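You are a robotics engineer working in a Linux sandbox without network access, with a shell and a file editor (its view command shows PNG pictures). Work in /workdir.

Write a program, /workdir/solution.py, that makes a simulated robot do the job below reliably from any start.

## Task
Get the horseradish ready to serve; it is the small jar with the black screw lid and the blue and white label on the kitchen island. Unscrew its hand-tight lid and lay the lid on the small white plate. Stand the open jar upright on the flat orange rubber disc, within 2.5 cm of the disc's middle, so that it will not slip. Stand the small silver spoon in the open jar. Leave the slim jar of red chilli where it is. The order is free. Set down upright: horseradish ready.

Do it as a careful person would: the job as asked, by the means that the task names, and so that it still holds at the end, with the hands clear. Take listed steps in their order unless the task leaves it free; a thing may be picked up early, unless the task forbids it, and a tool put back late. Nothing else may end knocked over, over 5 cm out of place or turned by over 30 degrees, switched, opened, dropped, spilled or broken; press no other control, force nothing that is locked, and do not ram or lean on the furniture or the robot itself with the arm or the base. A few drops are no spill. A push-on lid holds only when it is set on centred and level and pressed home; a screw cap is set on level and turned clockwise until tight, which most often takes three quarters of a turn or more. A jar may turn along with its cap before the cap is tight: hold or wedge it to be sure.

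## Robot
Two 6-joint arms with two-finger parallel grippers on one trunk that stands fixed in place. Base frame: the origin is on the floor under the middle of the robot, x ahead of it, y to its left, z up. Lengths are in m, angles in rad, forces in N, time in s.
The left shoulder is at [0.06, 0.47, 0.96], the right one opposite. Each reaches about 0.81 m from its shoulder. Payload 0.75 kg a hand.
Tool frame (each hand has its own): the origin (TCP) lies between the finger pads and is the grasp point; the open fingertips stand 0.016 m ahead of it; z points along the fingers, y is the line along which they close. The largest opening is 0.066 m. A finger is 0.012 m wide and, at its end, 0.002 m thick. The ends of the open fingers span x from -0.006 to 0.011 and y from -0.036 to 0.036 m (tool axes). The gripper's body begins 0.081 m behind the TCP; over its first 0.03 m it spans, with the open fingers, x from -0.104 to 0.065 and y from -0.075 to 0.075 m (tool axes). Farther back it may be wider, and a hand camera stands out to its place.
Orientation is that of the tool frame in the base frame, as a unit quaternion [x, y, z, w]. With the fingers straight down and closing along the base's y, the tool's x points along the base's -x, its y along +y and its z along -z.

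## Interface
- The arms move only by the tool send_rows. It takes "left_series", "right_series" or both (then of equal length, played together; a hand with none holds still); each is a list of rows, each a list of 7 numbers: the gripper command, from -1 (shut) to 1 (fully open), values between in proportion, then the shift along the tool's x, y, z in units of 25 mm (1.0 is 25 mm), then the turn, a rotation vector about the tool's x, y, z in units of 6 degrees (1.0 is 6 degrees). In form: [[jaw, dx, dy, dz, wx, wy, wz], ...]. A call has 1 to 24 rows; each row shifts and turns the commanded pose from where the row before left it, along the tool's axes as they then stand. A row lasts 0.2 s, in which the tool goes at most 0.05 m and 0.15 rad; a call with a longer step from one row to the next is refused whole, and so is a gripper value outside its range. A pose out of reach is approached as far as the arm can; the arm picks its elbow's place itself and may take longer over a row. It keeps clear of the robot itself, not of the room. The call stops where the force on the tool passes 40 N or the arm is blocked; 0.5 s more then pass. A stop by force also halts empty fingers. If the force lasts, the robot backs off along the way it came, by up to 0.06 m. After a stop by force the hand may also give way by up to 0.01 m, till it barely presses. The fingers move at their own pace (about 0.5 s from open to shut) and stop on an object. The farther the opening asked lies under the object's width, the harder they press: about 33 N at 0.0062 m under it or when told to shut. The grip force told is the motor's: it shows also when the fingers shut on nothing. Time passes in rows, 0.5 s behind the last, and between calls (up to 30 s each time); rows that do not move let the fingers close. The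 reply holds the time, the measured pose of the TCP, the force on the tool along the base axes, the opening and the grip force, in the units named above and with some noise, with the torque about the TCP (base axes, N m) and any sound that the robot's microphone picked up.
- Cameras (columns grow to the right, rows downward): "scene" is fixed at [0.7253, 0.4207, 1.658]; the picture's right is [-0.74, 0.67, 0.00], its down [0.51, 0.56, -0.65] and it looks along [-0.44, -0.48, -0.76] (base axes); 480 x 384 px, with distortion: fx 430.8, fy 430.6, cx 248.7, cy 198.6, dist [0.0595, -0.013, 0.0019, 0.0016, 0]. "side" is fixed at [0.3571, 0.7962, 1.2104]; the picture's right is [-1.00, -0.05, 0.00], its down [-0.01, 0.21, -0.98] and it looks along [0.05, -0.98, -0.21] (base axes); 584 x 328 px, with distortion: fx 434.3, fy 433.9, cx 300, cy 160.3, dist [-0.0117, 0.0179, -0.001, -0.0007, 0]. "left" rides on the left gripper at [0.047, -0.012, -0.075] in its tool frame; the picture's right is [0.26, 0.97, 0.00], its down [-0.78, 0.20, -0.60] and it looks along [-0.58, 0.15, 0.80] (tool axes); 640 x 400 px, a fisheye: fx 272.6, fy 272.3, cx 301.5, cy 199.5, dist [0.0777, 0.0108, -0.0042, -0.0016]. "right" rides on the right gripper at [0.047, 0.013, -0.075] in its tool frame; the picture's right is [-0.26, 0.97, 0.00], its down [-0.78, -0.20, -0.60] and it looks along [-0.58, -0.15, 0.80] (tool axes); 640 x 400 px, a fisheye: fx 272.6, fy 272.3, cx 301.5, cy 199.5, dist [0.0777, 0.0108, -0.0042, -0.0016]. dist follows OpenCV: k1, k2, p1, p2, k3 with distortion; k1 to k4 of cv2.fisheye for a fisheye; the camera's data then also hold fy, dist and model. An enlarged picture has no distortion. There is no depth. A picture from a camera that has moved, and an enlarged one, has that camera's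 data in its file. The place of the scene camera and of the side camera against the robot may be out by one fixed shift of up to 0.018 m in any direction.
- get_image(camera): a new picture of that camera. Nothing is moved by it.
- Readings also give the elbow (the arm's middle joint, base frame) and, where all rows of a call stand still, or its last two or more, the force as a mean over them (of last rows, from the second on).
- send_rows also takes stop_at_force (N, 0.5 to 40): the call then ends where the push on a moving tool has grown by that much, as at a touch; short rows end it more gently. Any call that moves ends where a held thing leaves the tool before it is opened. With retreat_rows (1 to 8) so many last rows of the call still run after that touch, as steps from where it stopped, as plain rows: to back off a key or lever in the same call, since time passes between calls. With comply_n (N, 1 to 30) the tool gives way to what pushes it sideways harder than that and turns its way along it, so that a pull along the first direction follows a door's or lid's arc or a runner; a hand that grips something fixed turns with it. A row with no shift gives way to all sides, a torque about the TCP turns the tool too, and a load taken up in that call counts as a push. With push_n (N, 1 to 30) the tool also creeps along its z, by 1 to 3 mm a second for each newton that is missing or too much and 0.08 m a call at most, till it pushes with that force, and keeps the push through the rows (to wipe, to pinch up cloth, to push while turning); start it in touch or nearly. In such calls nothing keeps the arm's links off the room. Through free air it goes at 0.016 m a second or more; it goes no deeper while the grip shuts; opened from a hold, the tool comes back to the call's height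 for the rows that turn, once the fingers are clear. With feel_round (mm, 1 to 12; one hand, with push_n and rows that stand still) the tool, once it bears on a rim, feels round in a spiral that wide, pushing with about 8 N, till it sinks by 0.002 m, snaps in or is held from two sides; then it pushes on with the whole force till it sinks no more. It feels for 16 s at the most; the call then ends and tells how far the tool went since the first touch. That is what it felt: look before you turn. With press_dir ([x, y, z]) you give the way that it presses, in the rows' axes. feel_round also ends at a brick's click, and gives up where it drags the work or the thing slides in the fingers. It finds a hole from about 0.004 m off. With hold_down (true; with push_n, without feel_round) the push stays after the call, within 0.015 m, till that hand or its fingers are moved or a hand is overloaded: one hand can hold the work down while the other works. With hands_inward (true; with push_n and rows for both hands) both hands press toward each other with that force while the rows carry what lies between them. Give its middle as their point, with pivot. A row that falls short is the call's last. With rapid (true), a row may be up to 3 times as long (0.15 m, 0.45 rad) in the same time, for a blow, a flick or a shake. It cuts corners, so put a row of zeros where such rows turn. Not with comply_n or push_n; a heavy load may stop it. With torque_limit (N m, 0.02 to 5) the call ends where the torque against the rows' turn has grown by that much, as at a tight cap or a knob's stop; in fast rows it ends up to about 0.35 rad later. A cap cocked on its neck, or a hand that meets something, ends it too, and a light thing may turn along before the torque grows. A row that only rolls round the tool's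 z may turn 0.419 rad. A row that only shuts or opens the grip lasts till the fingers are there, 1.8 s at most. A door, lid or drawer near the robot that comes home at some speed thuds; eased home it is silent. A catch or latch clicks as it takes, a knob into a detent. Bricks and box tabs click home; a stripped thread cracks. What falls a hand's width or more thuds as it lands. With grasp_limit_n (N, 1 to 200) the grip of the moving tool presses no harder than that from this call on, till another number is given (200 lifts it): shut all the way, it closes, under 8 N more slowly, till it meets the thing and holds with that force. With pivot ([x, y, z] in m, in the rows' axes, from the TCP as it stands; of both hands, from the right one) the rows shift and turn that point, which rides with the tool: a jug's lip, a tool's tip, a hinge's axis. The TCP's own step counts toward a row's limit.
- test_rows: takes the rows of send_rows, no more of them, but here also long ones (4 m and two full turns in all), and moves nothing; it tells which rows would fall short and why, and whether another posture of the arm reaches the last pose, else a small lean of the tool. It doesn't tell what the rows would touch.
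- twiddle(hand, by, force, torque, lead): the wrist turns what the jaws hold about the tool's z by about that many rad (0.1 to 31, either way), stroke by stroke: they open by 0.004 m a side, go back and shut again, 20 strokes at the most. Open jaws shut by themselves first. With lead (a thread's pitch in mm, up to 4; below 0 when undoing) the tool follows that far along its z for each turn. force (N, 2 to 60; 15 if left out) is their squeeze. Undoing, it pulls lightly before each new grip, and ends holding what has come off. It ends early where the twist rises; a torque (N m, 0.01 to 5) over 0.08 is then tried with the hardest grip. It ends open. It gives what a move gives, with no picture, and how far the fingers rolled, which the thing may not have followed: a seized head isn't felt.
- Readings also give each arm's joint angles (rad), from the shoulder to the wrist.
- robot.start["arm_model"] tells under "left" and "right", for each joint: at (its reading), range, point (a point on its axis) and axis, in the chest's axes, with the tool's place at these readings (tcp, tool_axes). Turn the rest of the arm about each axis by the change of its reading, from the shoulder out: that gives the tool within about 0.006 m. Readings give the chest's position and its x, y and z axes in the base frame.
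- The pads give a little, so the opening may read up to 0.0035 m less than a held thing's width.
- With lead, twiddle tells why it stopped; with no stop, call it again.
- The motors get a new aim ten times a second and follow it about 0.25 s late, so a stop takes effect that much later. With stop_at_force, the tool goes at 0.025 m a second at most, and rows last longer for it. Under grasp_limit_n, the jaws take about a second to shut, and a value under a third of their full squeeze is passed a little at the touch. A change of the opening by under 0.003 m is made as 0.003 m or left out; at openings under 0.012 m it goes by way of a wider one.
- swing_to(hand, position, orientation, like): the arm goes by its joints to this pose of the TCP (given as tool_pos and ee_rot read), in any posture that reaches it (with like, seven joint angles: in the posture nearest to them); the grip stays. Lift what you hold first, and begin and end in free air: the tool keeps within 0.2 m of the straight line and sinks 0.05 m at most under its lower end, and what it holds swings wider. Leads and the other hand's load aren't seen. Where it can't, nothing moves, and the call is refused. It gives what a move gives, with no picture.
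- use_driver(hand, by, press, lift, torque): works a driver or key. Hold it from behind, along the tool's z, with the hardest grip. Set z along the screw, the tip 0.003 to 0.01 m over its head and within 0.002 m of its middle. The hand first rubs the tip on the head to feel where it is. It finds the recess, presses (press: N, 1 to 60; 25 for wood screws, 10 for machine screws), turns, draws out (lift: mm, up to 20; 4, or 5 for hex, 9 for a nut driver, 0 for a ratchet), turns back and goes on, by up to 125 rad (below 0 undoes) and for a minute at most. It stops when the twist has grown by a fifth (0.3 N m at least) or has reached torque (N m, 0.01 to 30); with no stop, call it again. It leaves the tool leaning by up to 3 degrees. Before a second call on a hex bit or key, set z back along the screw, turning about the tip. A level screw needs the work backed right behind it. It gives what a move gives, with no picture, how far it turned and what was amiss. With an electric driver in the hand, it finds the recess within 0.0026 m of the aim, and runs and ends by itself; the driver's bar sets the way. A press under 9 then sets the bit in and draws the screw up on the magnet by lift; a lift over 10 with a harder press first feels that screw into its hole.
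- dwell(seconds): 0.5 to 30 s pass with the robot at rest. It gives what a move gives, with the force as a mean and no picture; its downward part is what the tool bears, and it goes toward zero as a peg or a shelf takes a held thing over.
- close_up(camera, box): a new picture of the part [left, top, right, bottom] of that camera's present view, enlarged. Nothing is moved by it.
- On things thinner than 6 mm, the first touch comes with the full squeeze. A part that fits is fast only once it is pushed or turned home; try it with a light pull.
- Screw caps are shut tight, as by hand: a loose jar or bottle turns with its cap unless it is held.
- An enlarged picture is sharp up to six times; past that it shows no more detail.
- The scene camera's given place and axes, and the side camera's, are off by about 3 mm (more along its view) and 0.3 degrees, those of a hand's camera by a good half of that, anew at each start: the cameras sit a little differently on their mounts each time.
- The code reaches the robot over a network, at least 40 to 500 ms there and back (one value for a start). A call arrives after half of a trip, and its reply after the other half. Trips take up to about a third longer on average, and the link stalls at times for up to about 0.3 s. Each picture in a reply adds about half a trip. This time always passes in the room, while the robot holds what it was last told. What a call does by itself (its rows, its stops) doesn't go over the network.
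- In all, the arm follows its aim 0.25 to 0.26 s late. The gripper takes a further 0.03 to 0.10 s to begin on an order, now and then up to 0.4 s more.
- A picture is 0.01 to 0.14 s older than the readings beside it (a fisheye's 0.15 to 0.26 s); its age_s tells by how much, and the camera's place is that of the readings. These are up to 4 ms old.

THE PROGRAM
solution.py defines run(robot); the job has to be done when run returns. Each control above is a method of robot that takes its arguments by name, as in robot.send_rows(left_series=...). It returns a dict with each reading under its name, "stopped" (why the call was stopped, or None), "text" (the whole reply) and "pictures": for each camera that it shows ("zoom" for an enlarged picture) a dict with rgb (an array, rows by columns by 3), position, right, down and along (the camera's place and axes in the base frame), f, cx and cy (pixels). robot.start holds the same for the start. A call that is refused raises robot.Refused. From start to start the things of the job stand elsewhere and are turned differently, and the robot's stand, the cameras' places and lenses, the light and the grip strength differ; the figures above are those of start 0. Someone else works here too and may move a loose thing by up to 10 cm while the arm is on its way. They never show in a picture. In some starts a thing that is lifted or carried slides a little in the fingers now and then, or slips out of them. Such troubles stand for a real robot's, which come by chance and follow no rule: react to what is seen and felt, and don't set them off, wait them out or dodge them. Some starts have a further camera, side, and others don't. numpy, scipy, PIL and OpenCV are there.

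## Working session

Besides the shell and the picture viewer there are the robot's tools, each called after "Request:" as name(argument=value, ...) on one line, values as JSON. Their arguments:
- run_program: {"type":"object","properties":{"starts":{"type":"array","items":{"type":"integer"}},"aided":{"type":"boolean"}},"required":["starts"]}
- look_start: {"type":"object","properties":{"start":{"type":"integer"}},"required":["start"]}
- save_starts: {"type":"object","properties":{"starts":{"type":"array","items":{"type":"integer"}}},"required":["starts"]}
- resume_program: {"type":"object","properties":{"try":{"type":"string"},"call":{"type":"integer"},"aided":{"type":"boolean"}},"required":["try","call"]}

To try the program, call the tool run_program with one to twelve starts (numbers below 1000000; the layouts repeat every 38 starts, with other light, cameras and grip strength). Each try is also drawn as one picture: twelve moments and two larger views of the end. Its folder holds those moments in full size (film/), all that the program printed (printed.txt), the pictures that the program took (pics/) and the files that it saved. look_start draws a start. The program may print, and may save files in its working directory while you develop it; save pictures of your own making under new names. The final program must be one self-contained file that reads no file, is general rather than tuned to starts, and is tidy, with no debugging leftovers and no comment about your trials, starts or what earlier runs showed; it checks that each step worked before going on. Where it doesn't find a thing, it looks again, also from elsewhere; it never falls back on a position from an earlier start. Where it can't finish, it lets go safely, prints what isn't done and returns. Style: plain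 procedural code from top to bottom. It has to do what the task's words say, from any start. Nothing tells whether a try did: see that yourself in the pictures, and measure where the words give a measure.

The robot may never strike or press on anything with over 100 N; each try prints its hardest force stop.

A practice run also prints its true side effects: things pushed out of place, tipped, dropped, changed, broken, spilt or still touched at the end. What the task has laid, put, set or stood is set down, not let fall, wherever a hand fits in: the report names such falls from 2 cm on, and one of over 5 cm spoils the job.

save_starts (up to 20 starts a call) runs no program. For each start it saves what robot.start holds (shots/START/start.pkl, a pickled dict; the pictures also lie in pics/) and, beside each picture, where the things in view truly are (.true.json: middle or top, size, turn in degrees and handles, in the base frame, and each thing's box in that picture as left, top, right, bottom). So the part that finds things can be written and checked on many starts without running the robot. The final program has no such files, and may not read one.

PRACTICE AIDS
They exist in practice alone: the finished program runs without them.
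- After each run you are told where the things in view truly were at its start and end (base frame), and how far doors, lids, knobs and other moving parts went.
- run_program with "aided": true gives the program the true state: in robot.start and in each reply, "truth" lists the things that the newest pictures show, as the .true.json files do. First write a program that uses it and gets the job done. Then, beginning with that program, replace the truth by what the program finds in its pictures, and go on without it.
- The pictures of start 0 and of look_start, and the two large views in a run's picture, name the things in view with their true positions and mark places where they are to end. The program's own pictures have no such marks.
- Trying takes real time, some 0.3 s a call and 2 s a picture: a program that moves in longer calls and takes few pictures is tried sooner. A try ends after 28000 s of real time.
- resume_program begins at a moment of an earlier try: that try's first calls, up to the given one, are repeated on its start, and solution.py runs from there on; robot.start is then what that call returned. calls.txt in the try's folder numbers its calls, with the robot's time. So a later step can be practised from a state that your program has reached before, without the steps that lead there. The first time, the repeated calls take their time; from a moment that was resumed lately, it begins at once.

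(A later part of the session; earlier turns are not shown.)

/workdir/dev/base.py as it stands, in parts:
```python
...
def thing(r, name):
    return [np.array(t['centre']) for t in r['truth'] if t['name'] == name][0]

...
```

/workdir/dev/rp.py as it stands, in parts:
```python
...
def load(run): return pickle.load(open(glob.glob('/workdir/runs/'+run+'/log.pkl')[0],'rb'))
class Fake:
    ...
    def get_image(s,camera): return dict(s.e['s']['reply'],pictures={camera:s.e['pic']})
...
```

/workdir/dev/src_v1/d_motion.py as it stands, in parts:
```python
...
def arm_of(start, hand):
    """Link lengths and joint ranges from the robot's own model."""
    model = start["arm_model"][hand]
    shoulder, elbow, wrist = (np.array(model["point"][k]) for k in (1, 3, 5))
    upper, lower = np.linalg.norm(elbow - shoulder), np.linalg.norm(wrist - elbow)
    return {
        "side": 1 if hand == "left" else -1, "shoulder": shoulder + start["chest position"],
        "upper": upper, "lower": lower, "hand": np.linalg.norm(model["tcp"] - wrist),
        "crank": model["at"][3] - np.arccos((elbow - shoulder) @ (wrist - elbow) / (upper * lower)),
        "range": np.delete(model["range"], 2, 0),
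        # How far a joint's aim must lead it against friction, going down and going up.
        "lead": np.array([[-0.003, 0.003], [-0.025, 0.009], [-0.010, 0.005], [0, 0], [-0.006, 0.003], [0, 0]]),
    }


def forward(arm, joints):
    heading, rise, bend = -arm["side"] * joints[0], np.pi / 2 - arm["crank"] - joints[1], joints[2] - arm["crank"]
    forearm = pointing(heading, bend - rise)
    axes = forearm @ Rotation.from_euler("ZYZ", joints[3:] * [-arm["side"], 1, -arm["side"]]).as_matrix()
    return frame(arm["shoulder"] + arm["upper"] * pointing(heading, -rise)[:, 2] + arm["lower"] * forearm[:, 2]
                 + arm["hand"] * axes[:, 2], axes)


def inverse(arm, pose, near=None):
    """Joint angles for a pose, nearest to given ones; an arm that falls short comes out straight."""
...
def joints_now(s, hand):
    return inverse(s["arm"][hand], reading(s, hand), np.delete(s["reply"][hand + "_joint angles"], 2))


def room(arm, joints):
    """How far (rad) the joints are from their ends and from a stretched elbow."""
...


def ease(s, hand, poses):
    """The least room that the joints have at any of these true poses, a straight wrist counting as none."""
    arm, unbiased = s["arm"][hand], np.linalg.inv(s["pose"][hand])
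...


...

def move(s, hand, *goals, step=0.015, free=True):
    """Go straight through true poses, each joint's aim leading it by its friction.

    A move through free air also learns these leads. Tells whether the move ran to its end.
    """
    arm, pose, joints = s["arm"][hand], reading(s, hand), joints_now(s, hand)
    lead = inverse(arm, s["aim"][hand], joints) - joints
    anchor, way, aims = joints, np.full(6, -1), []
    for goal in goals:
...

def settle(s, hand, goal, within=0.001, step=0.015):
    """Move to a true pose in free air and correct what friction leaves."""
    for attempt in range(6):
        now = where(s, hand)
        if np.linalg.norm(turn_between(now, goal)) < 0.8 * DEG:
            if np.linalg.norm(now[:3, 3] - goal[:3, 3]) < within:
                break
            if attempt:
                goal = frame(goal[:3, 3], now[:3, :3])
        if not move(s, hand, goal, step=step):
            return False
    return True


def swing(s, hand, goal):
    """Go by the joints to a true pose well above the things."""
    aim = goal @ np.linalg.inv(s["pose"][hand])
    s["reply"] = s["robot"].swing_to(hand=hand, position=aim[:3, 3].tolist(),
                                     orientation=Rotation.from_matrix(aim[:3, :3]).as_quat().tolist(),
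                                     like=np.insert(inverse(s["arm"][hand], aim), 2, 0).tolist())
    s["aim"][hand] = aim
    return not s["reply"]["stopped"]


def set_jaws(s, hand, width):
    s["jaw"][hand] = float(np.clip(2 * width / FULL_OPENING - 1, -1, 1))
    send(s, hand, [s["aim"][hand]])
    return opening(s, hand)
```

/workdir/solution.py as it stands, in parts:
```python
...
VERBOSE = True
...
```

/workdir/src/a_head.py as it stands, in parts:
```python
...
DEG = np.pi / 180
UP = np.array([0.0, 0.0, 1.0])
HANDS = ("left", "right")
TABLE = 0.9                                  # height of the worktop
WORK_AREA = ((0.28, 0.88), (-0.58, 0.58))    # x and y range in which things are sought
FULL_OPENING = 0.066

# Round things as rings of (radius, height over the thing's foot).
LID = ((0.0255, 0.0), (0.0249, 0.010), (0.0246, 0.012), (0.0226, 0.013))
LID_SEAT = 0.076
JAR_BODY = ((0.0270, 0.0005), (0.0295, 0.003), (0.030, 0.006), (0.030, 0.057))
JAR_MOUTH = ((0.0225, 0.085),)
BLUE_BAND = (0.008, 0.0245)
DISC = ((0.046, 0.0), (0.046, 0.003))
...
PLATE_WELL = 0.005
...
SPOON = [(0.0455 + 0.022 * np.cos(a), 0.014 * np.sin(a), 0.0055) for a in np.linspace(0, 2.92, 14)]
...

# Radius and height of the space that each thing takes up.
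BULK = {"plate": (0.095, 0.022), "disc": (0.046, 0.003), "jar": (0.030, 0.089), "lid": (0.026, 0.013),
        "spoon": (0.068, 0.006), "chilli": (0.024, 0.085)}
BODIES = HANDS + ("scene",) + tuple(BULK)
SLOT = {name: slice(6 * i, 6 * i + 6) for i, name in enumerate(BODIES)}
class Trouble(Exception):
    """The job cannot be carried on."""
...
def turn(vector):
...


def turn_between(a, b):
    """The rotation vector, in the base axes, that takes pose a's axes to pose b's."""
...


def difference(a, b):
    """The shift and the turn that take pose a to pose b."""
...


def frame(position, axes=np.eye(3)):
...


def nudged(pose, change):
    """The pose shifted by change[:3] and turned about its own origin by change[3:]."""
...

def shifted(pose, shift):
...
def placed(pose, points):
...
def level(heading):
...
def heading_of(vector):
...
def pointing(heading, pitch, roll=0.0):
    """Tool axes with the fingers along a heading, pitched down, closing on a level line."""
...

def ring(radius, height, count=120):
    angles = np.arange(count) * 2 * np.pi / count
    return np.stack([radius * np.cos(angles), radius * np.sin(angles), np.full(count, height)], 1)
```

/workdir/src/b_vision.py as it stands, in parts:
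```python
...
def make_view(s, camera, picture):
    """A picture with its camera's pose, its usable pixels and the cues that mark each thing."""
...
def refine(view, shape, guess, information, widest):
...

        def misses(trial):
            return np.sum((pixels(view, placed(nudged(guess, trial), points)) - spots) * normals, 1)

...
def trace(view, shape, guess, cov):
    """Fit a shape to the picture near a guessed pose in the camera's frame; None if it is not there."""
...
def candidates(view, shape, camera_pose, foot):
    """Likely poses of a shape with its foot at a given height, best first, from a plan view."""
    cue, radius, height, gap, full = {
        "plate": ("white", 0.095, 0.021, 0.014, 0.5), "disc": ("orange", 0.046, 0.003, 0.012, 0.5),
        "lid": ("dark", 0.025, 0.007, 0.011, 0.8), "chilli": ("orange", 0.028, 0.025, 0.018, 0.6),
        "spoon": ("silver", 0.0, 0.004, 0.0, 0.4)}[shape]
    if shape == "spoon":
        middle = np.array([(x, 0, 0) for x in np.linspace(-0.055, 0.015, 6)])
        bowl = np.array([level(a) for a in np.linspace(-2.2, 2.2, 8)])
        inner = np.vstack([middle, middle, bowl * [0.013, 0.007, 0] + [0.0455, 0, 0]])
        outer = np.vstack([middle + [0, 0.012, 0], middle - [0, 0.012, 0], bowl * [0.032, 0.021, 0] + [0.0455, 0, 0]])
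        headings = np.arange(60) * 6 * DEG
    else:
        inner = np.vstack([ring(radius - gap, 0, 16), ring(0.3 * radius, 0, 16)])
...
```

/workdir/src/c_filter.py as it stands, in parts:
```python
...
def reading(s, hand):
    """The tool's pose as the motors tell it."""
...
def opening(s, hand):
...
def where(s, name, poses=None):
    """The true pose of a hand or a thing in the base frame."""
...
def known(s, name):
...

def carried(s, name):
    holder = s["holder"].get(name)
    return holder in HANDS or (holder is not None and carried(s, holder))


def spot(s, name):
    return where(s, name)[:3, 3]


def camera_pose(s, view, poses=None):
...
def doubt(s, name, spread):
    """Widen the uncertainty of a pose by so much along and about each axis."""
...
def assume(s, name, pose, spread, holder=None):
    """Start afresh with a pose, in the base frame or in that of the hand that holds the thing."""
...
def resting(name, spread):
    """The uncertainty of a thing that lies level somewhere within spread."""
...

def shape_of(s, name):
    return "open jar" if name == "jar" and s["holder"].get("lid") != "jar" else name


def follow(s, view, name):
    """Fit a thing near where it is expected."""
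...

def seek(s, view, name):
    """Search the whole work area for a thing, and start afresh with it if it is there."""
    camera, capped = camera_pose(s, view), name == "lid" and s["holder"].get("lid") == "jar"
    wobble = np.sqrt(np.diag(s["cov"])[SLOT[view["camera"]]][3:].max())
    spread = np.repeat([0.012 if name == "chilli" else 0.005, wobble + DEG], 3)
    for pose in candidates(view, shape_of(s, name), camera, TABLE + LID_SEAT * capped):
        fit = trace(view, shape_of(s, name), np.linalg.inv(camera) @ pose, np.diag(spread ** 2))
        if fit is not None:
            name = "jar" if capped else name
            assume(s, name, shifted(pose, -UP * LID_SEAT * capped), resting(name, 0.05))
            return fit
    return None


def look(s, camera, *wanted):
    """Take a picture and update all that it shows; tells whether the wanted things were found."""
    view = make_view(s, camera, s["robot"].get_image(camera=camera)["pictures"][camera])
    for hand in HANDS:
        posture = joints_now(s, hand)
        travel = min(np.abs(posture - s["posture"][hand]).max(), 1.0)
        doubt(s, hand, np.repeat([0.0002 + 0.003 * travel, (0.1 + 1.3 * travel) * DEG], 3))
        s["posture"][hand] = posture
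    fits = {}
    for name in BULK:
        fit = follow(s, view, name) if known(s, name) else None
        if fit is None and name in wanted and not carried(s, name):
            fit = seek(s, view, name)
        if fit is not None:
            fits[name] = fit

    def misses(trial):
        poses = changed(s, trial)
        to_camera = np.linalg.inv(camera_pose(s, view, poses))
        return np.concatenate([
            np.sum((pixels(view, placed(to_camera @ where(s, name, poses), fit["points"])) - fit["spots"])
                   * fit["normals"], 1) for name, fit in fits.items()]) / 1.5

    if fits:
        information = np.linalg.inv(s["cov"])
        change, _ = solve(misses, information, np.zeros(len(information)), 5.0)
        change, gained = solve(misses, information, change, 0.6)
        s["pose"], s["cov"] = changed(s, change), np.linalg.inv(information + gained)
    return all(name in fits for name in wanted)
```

```bash
cd /workdir && python3 - <<'E'
p='src/a_head.py'; t=open(p).read()
t=t.replace('''
# Radius and height of the space''','''# Points on the rest of the gripper, with its camera mounts and wrist (mm, tool axes, one side).
GRIPPER = ((29, 38, -35), (29, 61, -35), (-29, 61, -42), (21, 75, -80), (-21, 75, -80), (21, 75, -104), (21, 40, -80),
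           (57, 25, -77), (66, 25, -88), (66, 0, -88), (-60, 23, -90), (-102, 23, -99), (-102, 0, -99),
           (-113, 23, -123), (34, 28, -150), (-34, 28, -150), (34, 28, -200), (-34, 28, -200))
FINGERTIPS = ((-4, 36, 14), (8, 36, 14), (2, 0, 14), (16, 46, -10))

# Radius and height of the space''')
t=t.replace('''def ring(radius''','''def leaning(axis, towards=UP):
    """The least turn that takes a unit axis onto another."""
    normal = np.cross(axis, towards)
    return turn(normal / np.sinc(np.arccos(np.clip(axis @ towards, -0.999, 1)) / np.pi))


def both_sides(points):
    return np.vstack([points, np.array(points) * [1, -1, 1]]) / 1000


def ring(radius''')
open(p,'w').write(t)

p='src/c_filter.py'; t=open(p).read()
a=t.index('def carried('); b=t.index('def spot(')
t=t[:a]+'''def carrier(s, name):
    """The hand that holds a thing, if any."""
    holder = s["holder"].get(name)
    return holder if holder is None or holder in HANDS else carrier(s, holder)


def capped(s):
    return s["holder"].get("lid") == "jar"


'''+t[b:]
t=t.replace('''name == "jar" and s["holder"].get("lid") != "jar" else''','''name == "jar" and not capped(s) else''')
a=t.index('def seek('); b=t.index('    def misses(trial):\n        poses = changed')
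t=t[:a]+'''def seek(s, view, name):
    """Search for a thing, within a hand's breadth of where it was or else everywhere, and start afresh with it."""
    mark, rise = ("lid", LID_SEAT) if name == "jar" and capped(s) else (name, 0.0)
    shape, camera = shape_of(s, mark), camera_pose(s, view)
    wobble = np.sqrt(np.diag(s["cov"])[SLOT[view["camera"]]][3:].max())
    spread = np.repeat([0.012 if name == "chilli" else 0.005, wobble + DEG], 3)
    for pose in candidates(view, shape, camera, TABLE + rise):
        if known(s, name) and np.linalg.norm((pose[:3, 3] - spot(s, name))[:2]) > 0.13:
            continue
        fit = trace(view, shape, np.linalg.inv(camera) @ pose, np.diag(spread ** 2))
        if fit is not None:
            assume(s, name, shifted(pose, -UP * rise), resting(name, 0.05))
            return {mark: fit}
    return {}


def look(s, camera, *wanted):
    """Take a picture and update all that it shows; tells whether the wanted things were found."""
    view = make_view(s, camera, s["robot"].get_image(camera=camera)["pictures"][camera])
    for hand in HANDS:
        posture = joints_now(s, hand)
        travelled = min(np.abs(posture - s["posture"][hand]).max(), 1.0)
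        doubt(s, hand, np.repeat([0.0002 + 0.003 * travelled, (0.1 + 1.3 * travelled) * DEG], 3))
        s["posture"][hand] = posture
    fits = {name: follow(s, view, name) for name in BULK if known(s, name)}
    fits = {name: fit for name, fit in fits.items() if fit is not None}

    def shown(name):
        return name in fits or (name == "jar" and capped(s) and "lid" in fits)

    for name in wanted:
        if not shown(name) and not carrier(s, name):
            fits.update(seek(s, view, name))

'''+t[b:]
t=t.replace("return all(name in fits for name in wanted)","return all(shown(name) for name in wanted)")
t=t.replace('''def shape_of(''','''def take(s, hand, name):
    """Note that a hand has shut on a thing."""
    assume(s, name, np.linalg.inv(where(s, hand)) @ where(s, name), np.repeat([0.002, 2 * DEG], 3), hand)


def leave(s, name, floor, spread=0.002):
    """Note that a thing now stands free at a given height."""
    pose = where(s, name)
    axes = turn(UP * heading_of(pose[:3, 0]))
    assume(s, name, frame([pose[0, 3], pose[1, 3], floor], axes), resting(name, spread))


def shape_of(''')
open(p,'w').write(t)

p='src/d_motion.py'; t=open(p).read()
t=t.replace('''[[-0.003, 0.003], [-0.025, 0.009], [-0.010, 0.005], [0, 0], [-0.006, 0.003], [0, 0]]),''','''[[-3, 3], [-38, 0], [-14, 2], [-3, 3], [-6, 2], [-3, 3]]) / 1000,''')
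a=t.index('def move('); b=t.index('def settle(')
t=t[:a]+'''def move(s, hand, *goals, step=0.015, touching=False):
    """Go straight through true poses; tells whether the move ran to its end.

    Each joint's aim leads it by its friction and ends midway between the two leads, so that
    the arm does not creep on. A move that touches nothing also learns these leads.
    """
    arm, pose, joints = s["arm"][hand], reading(s, hand), joints_now(s, hand)
    lead = arm["lead"].mean(1)
    anchor, way, aims = joints, np.full(6, -1), []
    for goal in goals:
        goal = goal @ np.linalg.inv(s["pose"][hand])
        change = difference(pose, goal)
        count = int(max(np.linalg.norm(change[:3]) / step, np.linalg.norm(change[3:]) / (6 * step))) + 1
        for k in range(1, count + 1):
            ahead = inverse(arm, nudged(pose, change * k / count), joints)
            moving = np.abs(ahead - anchor) > 0.0008
            way, anchor = np.where(moving, ahead > anchor, way), np.where(moving, ahead, anchor)
            lead = np.where(moving, arm["lead"][np.arange(6), way], lead)
            if not aims:
                aims.append(joints + lead)
            aims.append(ahead + lead)
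            joints = ahead
        pose = goal
    aims += [aims[-1], aims[-1], joints + arm["lead"].mean(1)]
    floor = arm["range"][:, 0] + [0, 0, arm["crank"] + 0.05, 0, 0, 0] + 0.01
    if not send(s, hand, [forward(arm, np.clip(aim, floor, arm["range"][:, 1] - 0.01)) for aim in aims]):
        return False
    if not touching and room(arm, joints) > 0:
        short = np.clip(joints - joints_now(s, hand), -0.012, 0.012) * (way >= 0)
        arm["lead"] += short[:, None] * np.where(way[:, None] == [0, 1], 0.6, 0.2)
    return True


'''+t[b:]
a=t.index('def swing('); b=t.index('def set_jaws(')
t=t[:a]+'''def load_points(s, hand):
    """Points on what a hand carries, in its own frame."""
    points = [np.zeros((0, 3))]
    for name, (radius, _) in BULK.items():
        if s["holder"].get(name) == hand:
            own = np.linspace([-radius, 0, 0], [radius, 0, 0], 7) if name == "spoon" else ring(radius, 0, 12)
            points.append(placed(s["pose"][name], own))
    return np.vstack(points)


def height_over(s, hand, points, margin, *ignored):
    """How high the lowest of some points is over the table and the things that come within margin sideways."""
    heights = points[:, 2] - TABLE
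    for name, (radius, height) in BULK.items():
        if known(s, name) and carrier(s, name) != hand and name not in ignored:
            offsets = points - spot(s, name)
            near = np.hypot(offsets[:, 0], offsets[:, 1]) < radius + margin
            heights = np.where(near, np.minimum(heights, offsets[:, 2] - height), heights)
    return heights.min()


def merit(s, hand, poses, *touched):
    """How well a hand can take up these poses: 1 with ease, below 0 not at all."""
    points = np.vstack([placed(pose, both_sides(GRIPPER)) for pose in poses])
    return min(ease(s, hand, poses) / 0.25, (height_over(s, hand, points, 0.012, *touched) - 0.002) / 0.008, 1.0)


def travel(s, hand, goal, margin=0.035, step=0.03):
    """Go by the joints to a true pose, keeping the gripper and its load a margin over all else on the way."""
    arm, bias = s["arm"][hand], s["pose"][hand]
    first, last = joints_now(s, hand), inverse(arm, goal @ np.linalg.inv(bias))
    stride = max(np.abs(last - first).max() / 6, np.linalg.norm(goal[:3, 3] - spot(s, hand)))
    poses = [forward(arm, joints) @ bias for joints in np.linspace(first, last, int(stride / (0.7 * step)) + 2)]
    points = np.vstack([both_sides(GRIPPER), both_sides(FINGERTIPS), load_points(s, hand)])
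    rises = np.array([margin - height_over(s, hand, placed(pose, points), margin + 0.01) for pose in poses])
    places = np.array([pose[:2, 3] for pose in poses])
    rises = (rises - np.linalg.norm(places - places[:, None], axis=2)).max(1).clip(0)
    return move(s, hand, *[shifted(pose, UP * rise) for pose, rise in zip(poses, rises)], goal, step=step)


'''+t[b:]
open(p,'w').write(t)
E
cat > src/e_task.py <<'E'
# ---------------------------------------------------------------- finding things

def viewpoint(s, hand, index):
    x, y, z, heading, pitch = VIEWPOINTS[index]
    side = s["arm"][hand]["side"]
    return frame([x, side * y, z], pointing(side * heading * DEG, pitch * DEG))


def free(s, hand):
    return hand not in s["holder"].values()


def find(s, hand, name):
    """Look for a thing from where the hand is, then from one viewpoint after another."""
    if look(s, hand, name):
        return
    for index in range(len(VIEWPOINTS)):
        for eye in sorted(HANDS, key=lambda other: other != hand):
            if free(s, eye) and travel(s, eye, viewpoint(s, eye, index)) and look(s, eye, name):
                return
    if not look(s, "scene", name):
        raise Trouble(f"the {name} is not to be seen")


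def survey(s):
    look(s, "scene", "plate", "disc", "spoon")
    for hand, names in (("right", ("jar", "plate", "chilli")), ("left", ("disc", "chilli"))):
        travel(s, hand, viewpoint(s, hand, 0))
        look(s, hand, *names)
    for hand, name in (("right", "jar"), ("right", "plate"), ("left", "disc")):
        if not known(s, name):
            find(s, hand, name)


def close_in(s, hand, name, grasp, offsets):
    """Near a thing in stages, looking at each; grasp gives the hand's pose for the thing's. False if it has gone."""
    expected = spot(s, name)
    travel(s, hand, shifted(grasp(where(s, name)), offsets[0]))
    for offset in offsets[1:]:
        if not look(s, hand, name) or np.linalg.norm(spot(s, name) - expected) > 0.02:
            return False
        if not settle(s, hand, shifted(grasp(where(s, name)), offset), 0.001 + 0.05 * np.linalg.norm(offset)):
            return False
    return True


# ---------------------------------------------------------------- holding things

def holds(s, hand, name):
    low, high = GRIP_WIDTH[name]
    return low < opening(s, hand) < high


def shut_on(s, hand, name):
    set_jaws(s, hand, 0)
    if holds(s, hand, name):
        take(s, hand, name)
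    return holds(s, hand, name)


def still_holds(s, hand, name):
    """Whether a carried thing is still in the hand; if not, it has to be found anew."""
    if not holds(s, hand, name):
        del s["pose"][name], s["holder"][name]
        set_jaws(s, hand, FULL_OPENING)
        return False
    doubt(s, name, [0.003, 0.0005, 0.003, 0.5 * DEG, 4 * DEG, 0.5 * DEG])
    look(s, hand)
    return True


def upright_at(s, hand, name, foot, heading):
    """The hand's pose, along a heading, in which the round thing that it holds stands upright on foot."""
    axes = leaning(where(s, name)[:3, 2]) @ where(s, hand)[:3, :3]
    axes = turn(UP * (heading + np.pi / 2 - heading_of(axes[:, 1]))) @ axes
    return frame(foot - axes @ s["pose"][name][:3, 3], axes)


def press_down(s, hand):
    """Lower a hand till it lags behind its aim, as it does once its load stands on something."""
    for _ in range(3):
        goal = shifted(where(s, hand), -UP * 0.012)
        if not move(s, hand, goal, step=0.004, touching=True) or spot(s, hand)[2] - goal[2, 3] > 0.005:
            break


def set_down(s, hand, name, support, height):
    """Carry a round thing low over the table and stand it on the middle of another; False if that failed."""
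    def best_pose(rise):
        foot = spot(s, support) + UP * height
        now = heading_of(where(s, hand)[:3, 1]) - np.pi / 2
        options = []
        for heading in now + np.arange(-90, 91, 5) * DEG:
            for short in (0.0, 0.006, 0.012):
                pose = upright_at(s, hand, name, foot - short * level(heading), heading)
                options.append((merit(s, hand, [pose], support) - 0.05 * abs(heading - now) - 40 * short, pose))
        return shifted(max(options, key=lambda option: option[0])[1], UP * rise)

    for _ in range(4):
        expected = spot(s, support)
        travel(s, hand, best_pose(0.012), margin=0.012, step=0.015)
        if not still_holds(s, hand, name):
            return False
        look(s, "scene", support)
        if np.linalg.norm(spot(s, support) - expected) < 0.008:
            break
    settle(s, hand, best_pose(0.005), 0.002)
    press_down(s, hand)
    if not holds(s, hand, name):
        return still_holds(s, hand, name)
    let_go(s, hand, name, spot(s, support)[2] + height)
    return True


def let_go(s, hand, name, floor):
    move(s, hand, where(s, hand), touching=True)
    set_jaws(s, hand, GRIP_WIDTH[name][1] + 0.008)
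    leave(s, name, floor)


def back_off(s, hand):
    """Draw the open fingers back along themselves and a little up."""
    pose = where(s, hand)
    back = -pose[:3, 2]
    move(s, hand, shifted(pose, 0.03 * back), shifted(pose, 0.075 * back + UP * 0.02))
    set_jaws(s, hand, FULL_OPENING)


# ---------------------------------------------------------------- the jar and its lid

def jar_grasp(jar, heading, pitch=29 * DEG, height=0.031):
    return frame(jar[:3, 3] + UP * height, pointing(heading, pitch))


def lid_grasp(lid, heading):
    axes = pointing(heading, 65 * DEG)
    return frame(lid[:3, 3], leaning(UP, lid[:3, 2])) @ frame(UP * 0.0075 - 0.009 * axes[:, 2], axes)


def grip_jar(s, hand, heading, *style):
    """Shut a hand on the standing jar from the side; False if the jar was not where expected."""
    offsets = [UP * up - back * level(heading) for back, up in ((0.10, 0.055), (0.052, 0.012), (0, 0))]
    if close_in(s, hand, "jar", lambda jar: jar_grasp(jar, heading, *style), offsets) and shut_on(s, hand, "jar"):
        return True
    set_jaws(s, hand, FULL_OPENING)
    back_off(s, hand)
    return False


def plan_unscrewing(s, foot):
    """The merit of the best way to open a jar at foot: the left hand's heading and the right hand's stroke."""
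    options = []
    for heading in np.arange(-135, -40, 5) * DEG:
        grasp = jar_grasp(frame(foot), heading)
        steady = merit(s, "left", [grasp, shifted(grasp, UP * 0.012 - 0.052 * level(heading))], "jar", "lid")
        for first, last in ((-30, 30), (-38, 18), (-38, 6)):
            stroke = heading + np.pi + np.array([first, last]) * DEG
            poses = [lid_grasp(frame(foot + UP * (LID_SEAT + up)), end) for end in stroke for up in (0, 0.025)]
            cost = 0.01 * (30 - last) + 0.1 * abs(heading + np.pi / 2)
            options.append((min(steady, ease(s, "right", poses) / 0.25) - cost, heading, stroke))
    return max(options, key=lambda option: option[0])


def lid_comes_off(s):
    """Pull lightly on the gripped lid while the left hand keeps the jar down."""
    start = where(s, "right")
    gap = start[2, 3] - spot(s, "left")[2]
    for needed in (0.005, 0.014):
        move(s, "right", shifted(where(s, "right"), UP * 0.013), step=0.006, touching=True)
        if spot(s, "right")[2] - spot(s, "left")[2] - gap < needed:
            move(s, "right", start, step=0.006, touching=True)
            return False
    return True


def reseat_jar(s, heading):
    """Let the jar stand by itself and take a fresh grip on it."""
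    let_go(s, "left", "jar", TABLE)
    doubt(s, "jar", resting("jar", 0.003))
    if look(s, "left", "jar"):
        settle(s, "left", jar_grasp(where(s, "jar"), heading))
    if not shut_on(s, "left", "jar"):
        return False
    press_down(s, "left")
    return True


def open_jar(s):
    """Hold the jar down with the left hand and turn the lid off, stroke by stroke, with the right."""
    find(s, "right", "jar")
    _, heading, stroke = plan_unscrewing(s, spot(s, "jar"))
    travel(s, "right", shifted(lid_grasp(where(s, "lid"), stroke[0]), UP * 0.055 - 0.04 * level(stroke[0])))
    expected = spot(s, "jar")
    if not look(s, "right", "jar") or np.linalg.norm(spot(s, "jar") - expected) > 0.02:
        return
    if not grip_jar(s, "left", heading):
        return
    press_down(s, "left")
    look(s, "left")
    settle(s, "right", shifted(lid_grasp(where(s, "lid"), stroke[0]), UP * 0.022), 0.002)
    for count in range(16):
        for _ in range(3):
            look(s, "right")
            goal = lid_grasp(where(s, "lid"), stroke[0])
            error = np.linalg.norm(goal[:3, 3] - spot(s, "right"))
            settle(s, "right", goal, 0.0015)
            if error < 0.008:
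                break
        set_jaws(s, "right", 0)
        if holds(s, "right", "lid"):
            lid, hand = where(s, "lid"), where(s, "right")
            grip = np.linalg.inv(lid) @ hand
            arc = [lid @ frame(np.zeros(3), turn(UP * angle)) @ grip for angle in np.linspace(0, stroke[1] - stroke[0], 13)]
            move(s, "right", *arc[1:], touching=True)
            if count >= 2 and holds(s, "right", "lid") and lid_comes_off(s):
                assume(s, "lid", np.linalg.inv(grip), np.repeat([0.002, 2 * DEG], 3), "right")
                return
            set_jaws(s, "right", FULL_OPENING)
            move(s, "right", *arc[::-1], step=0.025)
        else:
            set_jaws(s, "right", FULL_OPENING)
        doubt(s, "jar", [0.002, 0.001, 0.003, DEG, 2.5 * DEG, DEG])
        doubt(s, "lid", [0.0002, 0.0002, 0.0007, 0.003, 0.003, 0])
        for hand in HANDS:
            doubt(s, hand, np.repeat([0.001, 0.5 * DEG], 3))
        look(s, "left")
        slid = difference(where(s, "left"), jar_grasp(where(s, "jar"), heading))
        if np.linalg.norm(slid[:2]) > 0.006 or where(s, "jar")[2, 2] < np.cos(4 * DEG):
            if not reseat_jar(s, heading):
                return
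            look(s, "left")
    raise Trouble("the lid does not come off")


def lay_lid(s):
    if still_holds(s, "right", "lid") and set_down(s, "right", "lid", "plate", PLATE_WELL):
        back_off(s, "right")
        look(s, "right", "lid")


def stand_jar(s):
    if set_down(s, "left", "jar", "disc", DISC[1][1]):
        back_off(s, "left")
        look(s, "left", "jar")


# ---------------------------------------------------------------- the spoon

def spoon_grasp(spoon, pitch):
    """The fingertips on the table either side of the handle's end, leaning toward the bowl."""
    axes = pointing(heading_of(spoon[:3, 0]), pitch)
    return frame(placed(spoon, [-0.048, 0, 0]) - axes @ [0.005, 0, 0.014] + UP * 0.003 * np.cos(pitch), axes)


def spoon_in_jar_pose(s, grip, heading, lean, height):
    """The hand's pose that has the spoon lean along a heading, its tip at a height on the way into the jar."""
    axes = pointing(heading, np.pi / 2 - lean)
    spoon = frame(np.zeros(3), np.column_stack([axes[:, 2], -axes[:, 1], axes[:, 0]]))
    tip = spot(s, "jar") + UP * height + level(heading) * 0.007 * max(0, 1 - height / 0.086)
    return shifted(spoon, tip - placed(spoon, SPOON[0])) @ np.linalg.inv(grip)


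def plan_spoon_way(s, grip):
    """The merit, heading and lean of the best way to put a spoon that is held so into the jar."""
    options = []
    for heading in np.arange(-110, 31, 5) * DEG:
        for lean in np.array([0, 5, 10, 15]) * DEG:
            poses = [spoon_in_jar_pose(s, grip, heading, lean, height) for height in (0.006, 0.05, 0.1)]
            options.append((merit(s, "left", poses, "jar") - 0.5 * lean - 0.05 * abs(heading + 60 * DEG), heading, lean))
    return max(options)


def pick_spoon(s):
    """Pinch the end of the spoon's handle so that it can be stood in the jar."""
    if not known(s, "spoon"):
        find(s, "left", "spoon")
    options = []
    for pitch in np.array([55, 62, 69, 76]) * DEG:
        grasp = spoon_grasp(where(s, "spoon"), pitch)
        onward = plan_spoon_way(s, np.linalg.inv(grasp) @ where(s, "spoon"))[0]
        options.append((min(merit(s, "left", [grasp, shifted(grasp, UP * 0.03)], "spoon"), onward) + 0.4 * pitch, pitch))
    pitch = max(options)[1]
    behind = -where(s, "spoon")[:3, 0]
    offsets = [UP * 0.075 + 0.02 * behind, UP * 0.025, UP * 0.005]
    if not close_in(s, "left", "spoon", lambda spoon: spoon_grasp(spoon, pitch), offsets):
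        find(s, "left", "spoon")
        return False
    set_jaws(s, "left", 0.03)
    press_down(s, "left")
    move(s, "left", shifted(where(s, "left"), -UP * 0.002), touching=True)
    look(s, "left")
    if not shut_on(s, "left", "spoon"):
        set_jaws(s, "left", 0.03)
        back_off(s, "left")
        return False
    move(s, "left", shifted(where(s, "left"), UP * 0.02), step=0.008)
    return still_holds(s, "left", "spoon")


def stand_spoon(s):
    if not pick_spoon(s):
        return
    _, heading, lean = plan_spoon_way(s, s["pose"]["spoon"])

    def pose_at(height):
        return spoon_in_jar_pose(s, s["pose"]["spoon"], heading, lean, height)

    travel(s, "left", shifted(pose_at(0.1), -0.05 * level(heading)), margin=0.025, step=0.02)
    for height in (0.1, 0.095):
        if not still_holds(s, "left", "spoon"):
            return
        look(s, "right")
        settle(s, "left", pose_at(height))
    if not still_holds(s, "left", "spoon"):
        return
    settle(s, "left", pose_at(0.09))
    move(s, "left", *[pose_at(height) for height in (0.07, 0.05)], step=0.006, touching=True)
    look(s, "left")
    look(s, "right")
    move(s, "left", *[pose_at(height) for height in (0.03, 0.005)], step=0.006, touching=True)
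    look(s, "left")
    set_jaws(s, "left", 0.03)
    del s["pose"]["spoon"], s["holder"]["spoon"]
    back_off(s, "left")
    look(s, "left")
    look(s, "right")


# ---------------------------------------------------------------- the job

def new_state(robot):
    s = {"robot": robot, "reply": robot.start, "pose": {}, "holder": {},
         "cov": np.eye(6 * len(BODIES)) * 1e-6, "jaw": {hand: 1.0 for hand in HANDS},
         "arm": {hand: arm_of(robot.start, hand) for hand in HANDS}}
    s["aim"] = {hand: reading(s, hand) for hand in HANDS}
    s["posture"] = {hand: joints_now(s, hand) for hand in HANDS}
    for hand in HANDS:
        assume(s, hand, np.eye(4), np.repeat([0.004, 2.5 * DEG], 3))
    assume(s, "scene", np.eye(4), np.repeat([0.008, 0.3 * DEG], 3))
    assume(s, "lid", frame(UP * LID_SEAT), np.repeat([0.0003, 0.003], 3), "jar")
    return s


def run(robot):
    s = new_state(robot)
    survey(s)
    for _ in range(3):
        if capped(s):
            open_jar(s)
    lay_lid(s)
    travel(s, "right", viewpoint(s, "right", 0))
    look(s, "right", "disc")
    stand_jar(s)
    look(s, "right")
    travel(s, "left", viewpoint(s, "left", 0))
    look(s, "left")
    stand_spoon(s)
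    travel(s, "left", viewpoint(s, "left", 0))
    look(s, "left")
    look(s, "scene")
E
python3 - <<'E'
p='/workdir/src/a_head.py'; t=open(p).read()
t=t.replace('''FULL_OPENING = 0.066
''','''FULL_OPENING = 0.066
# The openings that tell that a hand has the thing between its fingers.
GRIP_WIDTH = {"jar": (0.052, 0.063), "lid": (0.045, 0.054), "spoon": (0.003, 0.016)}
# Poses of the left hand to look from, as x, y, z, heading and pitch (degrees); the right's are mirrored.
VIEWPOINTS = ((0.40, 0.23, 1.12, -50, 62), (0.36, 0.30, 1.16, -5, 75), (0.46, 0.12, 1.14, -10, 70),
              (0.36, 0.12, 1.14, -70, 75))
''')
open(p,'w').write(t)
p='/workdir/src/b_vision.py'; t=open(p).read()
t=t.replace('''        "spoon": ("silver", 0.0''','''        "open jar": ("blue", 0.02, 0.016, 0.02, 0.3), "spoon": ("silver", 0.0''')
open(p,'w').write(t)
E
cat > dev/hook.py <<'E'


# ======== development hook ========
import pickle as _pk, copy as _cp, time as _tm, traceback as _tb
np.set_printoptions(precision=1, suppress=True, linewidth=200)
_LOG = []
_f = lambda v: '[' + ' '.join('%.1f' % x for x in v) + ']'
_TRUE = {'horseradish jar': ('jar', 0.043), 'lid': ('lid', 0.0065), 'rubber jar ring': ('disc', 0.0015), 'coffee spoon': ('spoon', 0.003), 'small plate': ('plate', 0.011), 'herb jar': ('chilli', 0.042)}
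def _wrap():
    g = globals(); o = dict(g)
    cur = {'n': 0}
    class Spy:
        def __init__(self, robot): self._r = robot; self.start = robot.start; self.Refused = robot.Refused
        def __getattr__(self, name):
            f = getattr(self._r, name)
            def call(**kw):
                r = f(**kw); cur['n'] += 1; cur['last'] = r
                if r.get('stopped'): print('   >> #%d STOP' % cur['n'], r['stopped'])
                for line in r['text'].split('\n'):
                    k = line.split(':')[0]
                    if name != 'get_image' and name != 'close_up' and line.strip() and not k.endswith(('_pos', '_rot', 'force', 'torque', 'opening', 'angles', 'elbow', 'axes', 'position', 'truth', 'time_s', 'z of')):
                        print('   >> #%d' % cur['n'], line[:200])
                return r
            return call
    def believable(shape, fit, *a):
        ok = o['believable'](shape, fit, *a)
        if 'fits' in cur: cur['fits'].append((shape, ok, fit))
        return ok
    def look(s, camera, *wanted, **kw):
        snap = _cp.deepcopy({k: v for k, v in s.items() if k not in ('robot', 'reply')})
        snap['reply'] = {k: v for k, v in s['reply'].items() if k != 'pictures'}
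        cur['fits'] = []
        out = o['look'](s, camera, *wanted, **kw)
        truth = cur['last'].get('truth')
        _LOG.append(dict(s=snap, camera=camera, wanted=wanted, kw=kw, pic=list(cur['last']['pictures'].values())[0], fits=cur['fits'], after=_cp.deepcopy(s['pose']), holder=dict(s['holder']), truth=truth, call=cur['n']))
        b = s['pose'][camera]
        txt = ' '.join('%s%s%s' % (n.replace('open ', 'o')[:5], '+' if ok else '-', '/'.join('%.0f' % (100 * q) for q in f['quality']) if f else '') for n, ok, f in cur['fits'])
        pos = ' '.join(n + _f(spot(s, n) * 1000) for n in wanted if known(s, n))
        err = ''
        if isinstance(truth, dict): truth = truth.get('things', sum([v for v in truth.values() if isinstance(v, list)], []))
        for t in truth or []:
            n, h = _TRUE.get(t['name'], (None, 0))
            if n in ('jar', 'lid', 'spoon') and known(s, n) and (carrier(s, n) or n in wanted or n == 'jar'):
                err += ' %s%s t%s' % (n, _f((placed(where(s, n), [0, 0, h]) - t['centre']) * 1000), t.get('tilt'))
        print('L%d #%d t%.0f %s %s | %s | b%s | %s%s' % (len(_LOG) - 1, cur['n'], s['reply']['time_s'], camera, '' if out else 'MISSED ' + str(wanted), txt, _f(difference(np.eye(4), b) * np.repeat([1000, 1 / DEG], 3)), pos, ' ERR' + err if err else ''))
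        return out
    def send(s, hand, aims, **kw):
        ok = o['send'](s, hand, aims, **kw)
        r = s['reply']; other = HANDS[hand == 'left']
        if VERBOSE: print('      #%d' % cur['n'], hand, len(aims), 'at', _f(spot(s, hand) * 1000), 'op %.1f' % (1000 * r[hand + '_opening']), 'other', _f(spot(s, other) * 1000), 'op %.1f' % (1000 * r[other + '_opening']))
        return ok
    def settle(s, hand, goal, *a, **kw):
        n = cur['n']; ok = o['settle'](s, hand, goal, *a, **kw)
        now = where(s, hand)
        if VERBOSE or not ok or cur['n'] - n > 4: print('   settle', hand, ok, 'calls', cur['n'] - n, 'err', _f((now[:3, 3] - goal[:3, 3]) * 1000), _f(turn_between(goal, now) / DEG))
        return ok
    def traced(name):
        def call(s, *a, **kw):
            print('== %s' % name, *[x for x in a if isinstance(x, str)], '#%d' % cur['n'])
            if name in SNAP: _LOG.append(dict(step=name, call=cur['n'], s=_cp.deepcopy({k: v for k, v in s.items() if k not in ('robot', 'reply')})))
            return o[name](s, *a, **kw)
        return call
    def shown(name):
        def call(s, *a, **kw):
            r = o[name](s, *a, **kw)
            print('   %s ->' % name, r if not isinstance(r, tuple) else ['%.2f' % r[0]] + [np.round(np.array(x) / DEG) for x in r[1:] if np.size(x) < 4])
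            return r
        return call
    def run(robot):
        t0 = _tm.time()
        try:
            spy = Spy(robot)
            if RESUME:
                import base64, zlib
                s = _pk.loads(zlib.decompress(base64.b64decode(RESUME[0]))); s['robot'] = spy; s['reply'] = robot.start; cur['n'] = RESUME[1]
                g['new_state'] = lambda robot: s
                g['survey'] = lambda s: None
            o['run'](spy)
        except Exception:
            print(_tb.format_exc())
        finally:
            print('calls', cur['n'], 'real %.0f s' % (_tm.time() - t0), 'cpu %.0f' % _tm.process_time())
            _pk.dump(_LOG, open('log.pkl', 'wb'))
    SNAP = ('open_jar', 'lay_lid', 'stand_jar', 'stand_spoon', 'pick_lid', 'check')
    for name in SNAP + ('find', 'reseat_jar', 'grip_jar', 'pick_spoon', 'move_jar', 'turn_spoon', 'give_up'):
        if name in o: g[name] = traced(name)
    for name in ('plan_unscrewing', 'plan_spoon_way', 'lid_comes_off', 'shut_on', 'set_down', 'close_in'):
        if name in o: g[name] = shown(name)
    g.update(look=look, send=send, settle=settle, run=run, believable=believable)
_wrap()
E
cat > dev/build.sh <<'E'
#!/bin/bash
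# usage: build.sh [final|quiet|verbose] [run folder, call number of a step to resume at]
cd /workdir
cat src/*.py > dev/clean.py
if [ "$1" = final ]; then cp dev/clean.py solution.py
else { cat dev/clean.py; echo; [ "$1" = verbose ] && echo "VERBOSE = True" || echo "VERBOSE = False"
if [ -n "$2" ]; then python3 -c "
import pickle,zlib,base64
e=[e for e in pickle.load(open('runs/$2/log.pkl','rb')) if 'step' in e and e['call']==$3][0]
print('RESUME = (%r, %d)'%(base64.b64encode(zlib.compress(pickle.dumps(e['s']))).decode(),$3))"; else echo "RESUME = None"; fi
cat dev/hook.py; } > solution.py; fi
python3 -m py_compile solution.py && rm -rf __pycache__
E
cat > dev/p1.py <<'E'
from rp import *
import json,time
def truth(s):
    T={}
    for f in glob.glob(f'/workdir/shots/{s%38}/pics/*.true.json'):
        for t in json.load(open(f))['things']: T[t['name']]=np.array(t.get('centre',t.get('top')))
    J=T['horseradish jar']*[1,1,0]+[0,0,.9]
    return {'jar':J,'plate':J+[.07,-.14,0],'disc':T['rubber jar ring']*[1,1,0]+[0,0,.9],'spoon':J+[.05,.29,0],'chilli':J+[.28,.2,0]}
class R: pass
def mk(k):
    r=R(); r.start=pickle.load(open(f'/workdir/shots/{k}/start.pkl','rb')); s=new_state(r); T=truth(k)
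    for n,p in T.items(): assume(s,n,frame(p,turn(UP*(-90*DEG if n=='spoon' else 0))),resting(n,.002))
    return s,T
if __name__=='__main__':
  for k in range(38):
    s,T=mk(k); t=time.time()
    m,h,st=plan_unscrewing(s,T['jar']); o='%2d J %s un %.2f %4.0f %s'%(k,T['jar'][:2]*100,m,h/DEG,st/DEG)
    s['holder']['lid']=None; s['pose']['lid']=frame(T['plate']); s['pose']['jar']=frame(T['disc']+UP*.003)
    b=max((merit(s,'left',[jar_grasp(frame(T['disc']+UP*.003),a)],'jar','disc')-.05*abs(a-h),a) for a in np.arange(-130,20,5)*DEG)
    o+=' | disc %s %.2f %4.0f'%(T['disc'][:2]*100,b[0],b[1]/DEG)
    op=[]
    for pitch in np.array([55, 62, 69, 76]) * DEG:
        g=spoon_grasp(where(s,'spoon'),pitch); w=plan_spoon_way(s,np.linalg.inv(g)@where(s,'spoon'))
        op.append((min(merit(s,'left',[g,shifted(g,UP*.03)],'spoon'),w[0])+.4*pitch,pitch,w))
    v,p,w=max(op); o+=' | spoon %.2f a%.0f way %.2f %4.0f lean %.0f'%(v-.4*p,p/DEG,w[0],w[1]/DEG,w[2]/DEG)
    g=spoon_grasp(where(s,'spoon'),p); P=spoon_in_jar_pose(s,np.linalg.inv(g)@where(s,'spoon'),w[1],w[2],0.1)
    print(o,np.round(inverse(s['arm']['left'],g)[3:]/DEG),np.round(inverse(s['arm']['left'],P)[3:]/DEG),'%.1f'%(time.time()-t))
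E
dev/build.sh verbose && cd dev && python3 p1.py
```

```text
 0 J [ 42. -10.] un 1.00  -90 [ 60. 120.] | disc [57.2 -3.5] 0.99  -75 | spoon 1.00 a76 way 1.00  -60 lean 0 [ 14.  64. -71.] [ 56.  25. 121.] 0.5
 1 J [ 47. -15.] un 0.89  -75 [ 75. 135.] | disc [57.7 -5.4] 0.99  -65 | spoon 1.00 a76 way 1.00  -65 lean 0 [ 13.  72. -66.] [ 53.  33. 124.] 0.5
 2 J [ 42. -10.] un 1.00  -90 [ 60. 120.] | disc [53.4 -3.9] 1.00  -85 | spoon 1.00 a76 way 1.00  -65 lean 0 [ 14.  64. -71.] [ 66.  27. 110.] 0.5
 3 J [ 42. -10.] un 1.00  -90 [ 60. 120.] | disc [56.3 -5.2] 0.98  -70 | spoon 1.00 a76 way 1.00  -65 lean 0 [ 14.  64. -71.] [ 57.  30. 120.] 0.5
 4 J [ 42. -10.] un 1.00  -90 [ 60. 120.] | disc [59.9  9.1] 1.00  -90 | spoon 1.00 a76 way 1.00  -60 lean 0 [ 14.  64. -71.] [76. 35. 97.] 0.5
 5 J [42.  0.] un 0.97 -110 [ 40. 100.] | disc [57.4 11.4] 0.99  -95 | spoon 1.00 a76 way 1.00  -60 lean 0 [ 15.  64. -85.] [82. 36. 90.] 0.5
 6 J [ 47. -10.] un 0.98  -90 [ 60. 120.] | disc [48.4  4.6] 1.00  -90 | spoon 1.00 a76 way 1.00  -60 lean 0 [ 14.  70. -72.] [90. 22. 85.] 0.4
 7 J [ 42. -10.] un 1.00  -90 [ 60. 120.] | disc [43.2  0.5] 1.00  -90 | spoon 0.99 a76 way 0.99  -70 lean 0 [ 14.  64. -71.] [88. 27. 85.] 0.4
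 8 J [ 42. -10.] un 1.00  -90 [ 60. 120.] | disc [59.9 12.7] 1.00  -90 | spoon 1.00 a76 way 1.00  -60 lean 0 [ 14.  64. -71.] [79. 39. 93.] 0.4
 9 J [ 52. -10.] un -0.33  -85 [ 57. 101.] | disc [63.   0.8] 0.98  -60 | spoon 1.00 a76 way 1.00  -60 lean 0 [ 13.  79. -72.] [ 55.  34. 123.] 0.4
10 J [ 47. -15.] un 0.88  -75 [ 75. 135.] | disc [57.9 -8.1] 0.84  -45 | spoon 0.95 a76 way 0.95  -65 lean 5 [ 13.  72. -66.] [ 63.  28. 115.] 0.4
11 J [ 42. -10.] un 1.00  -90 [ 60. 120.] | disc [61.5 -1.2] 0.97  -60 | spoon 1.00 a76 way 1.00  -60 lean 0 [ 14.  64. -71.] [ 53.  32. 124.] 0.4
12 J [ 42. -10.] un 1.00  -90 [ 60. 120.] | disc [43.9  3.1] 1.00  -90 | spoon 1.00 a76 way 1.00  -65 lean 0 [ 14.  64. -71.] [92. 23. 81.] 0.4
13 J [ 42. -10.] un 1.00  -90 [ 60. 120.] | disc [51.7 -4.2] 1.00  -90 | spoon 1.00 a76 way 1.00  -65 lean 0 [ 14.  64. -71.] [ 68.  25. 108.] 0.4
14 J [ 47. -15.] un 0.89  -75 [ 75. 135.] | disc [61.9 -7.1] -0.80  -75 | spoon 0.88 a76 way 0.88  -25 lean 10 [ 13.  72. -66.] [ -75.   28. -105.] 0.4
15 J [ 42. -10.] un 1.00  -90 [ 60. 120.] | disc [61.3 -1.1] 0.97  -60 | spoon 1.00 a76 way 1.00  -60 lean 0 [ 14.  64. -71.] [ 54.  32. 123.] 0.4
16 J [ 47. -15.] un 0.89  -75 [ 75. 135.] | disc [56.8 -1.1] 1.00  -75 | spoon 1.00 a76 way 1.00  -60 lean 0 [ 13.  72. -66.] [ 64.  25. 112.] 0.4
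17 J [42.  0.] un 0.97 -110 [ 40. 100.] | disc [56.7  7.2] 0.99  -95 | spoon 1.00 a76 way 1.00  -60 lean 0 [ 15.  64. -85.] [79. 31. 94.] 0.4
18 J [ 42. -10.] un 1.00  -90 [ 60. 120.] | disc [57.2 11.2] 1.00  -90 | spoon 1.00 a76 way 1.00  -60 lean 0 [ 14.  64. -71.] [82. 35. 90.] 0.4
19 J [ 42. -10.] un 1.00  -90 [ 60. 120.] | disc [45.5  3.1] 1.00  -90 | spoon 1.00 a76 way 1.00  -65 lean 0 [ 14.  64. -71.] [90. 25. 83.] 0.4
20 J [ 42. -10.] un 1.00  -90 [ 60. 120.] | disc [57.8  2.2] 1.00  -85 | spoon 1.00 a76 way 1.00  -60 lean 0 [ 14.  64. -71.] [ 70.  28. 106.] 0.4
21 J [42. -5.] un 1.00  -90 [ 60. 120.] | disc [52.   7.9] 1.00  -90 | spoon 1.00 a76 way 1.00  -60 lean 0 [ 15.  64. -78.] [87. 28. 86.] 0.4
22 J [ 42. -10.] un 1.00  -90 [ 60. 120.] | disc [52.7  5.3] 1.00  -90 | spoon 1.00 a76 way 1.00  -60 lean 0 [ 14.  64. -71.] [83. 26. 90.] 0.4
23 J [42. -5.] un 1.00  -90 [ 60. 120.] | disc [42.5  8.1] 1.00  -90 | spoon 1.00 a76 way 1.00  -60 lean 0 [ 15.  64. -78.] [100.  21.  74.] 0.4
24 J [ 47. -10.] un 1.00  -90 [ 60. 120.] | disc [49.3  5.9] 1.00  -90 | spoon 1.00 a76 way 1.00  -60 lean 0 [ 14.  70. -72.] [89. 24. 84.] 0.4
25 J [ 42. -10.] un 1.00  -90 [ 60. 120.] | disc [55.4 -5.6] 0.99  -75 | spoon 1.00 a76 way 1.00  -65 lean 0 [ 14.  64. -71.] [ 58.  29. 119.] 0.4
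26 J [ 47. -15.] un 0.89  -75 [ 75. 135.] | disc [61.5  1.6] 1.00  -70 | spoon 1.00 a76 way 1.00  -60 lean 0 [ 13.  72. -66.] [ 61.  32. 116.] 0.4
27 J [ 47. -10.] un 0.99  -90 [ 60. 120.] | disc [61.6 -4.8] 0.75  -45 | spoon 0.96 a76 way 0.96  -60 lean 5 [ 14.  70. -72.] [ 61.  27. 118.] 0.5
28 J [47. -5.] un 0.86 -100 [42. 98.] | disc [61.4  2.8] 0.97  -75 | spoon 1.00 a76 way 1.00  -60 lean 0 [ 14.  70. -78.] [ 64.  32. 112.] 0.5
29 J [ 47. -15.] un 0.88  -75 [ 75. 135.] | disc [59.1 -2.9] 0.99  -65 | spoon 1.00 a76 way 1.00  -60 lean 0 [ 13.  72. -66.] [ 54.  28. 124.] 0.5
30 J [ 42. -10.] un 1.00  -90 [ 60. 120.] | disc [47.9  1. ] 1.00  -90 | spoon 1.00 a76 way 1.00  -65 lean 0 [ 14.  64. -71.] [85. 25. 89.] 0.5
31 J [42. -5.] un 1.00  -90 [ 60. 120.] | disc [47.   7.5] 1.00  -90 | spoon 1.00 a76 way 1.00  -60 lean 0 [ 15.  64. -78.] [93. 24. 80.] 0.5
32 J [42. -5.] un 1.00  -90 [ 60. 120.] | disc [56.6 14.4] 1.00  -90 | spoon 1.00 a76 way 1.00  -60 lean 0 [ 15.  64. -78.] [84. 39. 87.] 0.5
33 J [ 42. -10.] un 1.00  -90 [ 60. 120.] | disc [59.   5.1] 1.00  -85 | spoon 1.00 a76 way 1.00  -60 lean 0 [ 14.  64. -71.] [ 73.  31. 102.] 0.5
34 J [42. -5.] un 1.00  -90 [ 60. 120.] | disc [55.7 14.5] 1.00  -90 | spoon 1.00 a76 way 1.00  -60 lean 0 [ 15.  64. -78.] [85. 38. 86.] 0.5
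35 J [ 42. -10.] un 1.00  -90 [ 60. 120.] | disc [58.4  4.6] 1.00  -85 | spoon 1.00 a76 way 1.00  -60 lean 0 [ 14.  64. -71.] [ 73.  30. 102.] 0.5
36 J [ 52. -10.] un -0.33  -85 [ 57. 101.] | disc [63.9  4.6] 0.98  -65 | spoon 1.00 a76 way 1.00  -60 lean 0 [ 13.  79. -72.] [ 62.  36. 115.] 0.5
37 J [ 42. -10.] un 1.00  -90 [ 60. 120.] | disc [58.2 13.4] 1.00  -90 | spoon 1.00 a76 way 1.00  -60 lean 0 [ 14.  64. -71.] [82. 38. 90.] 0.5
```

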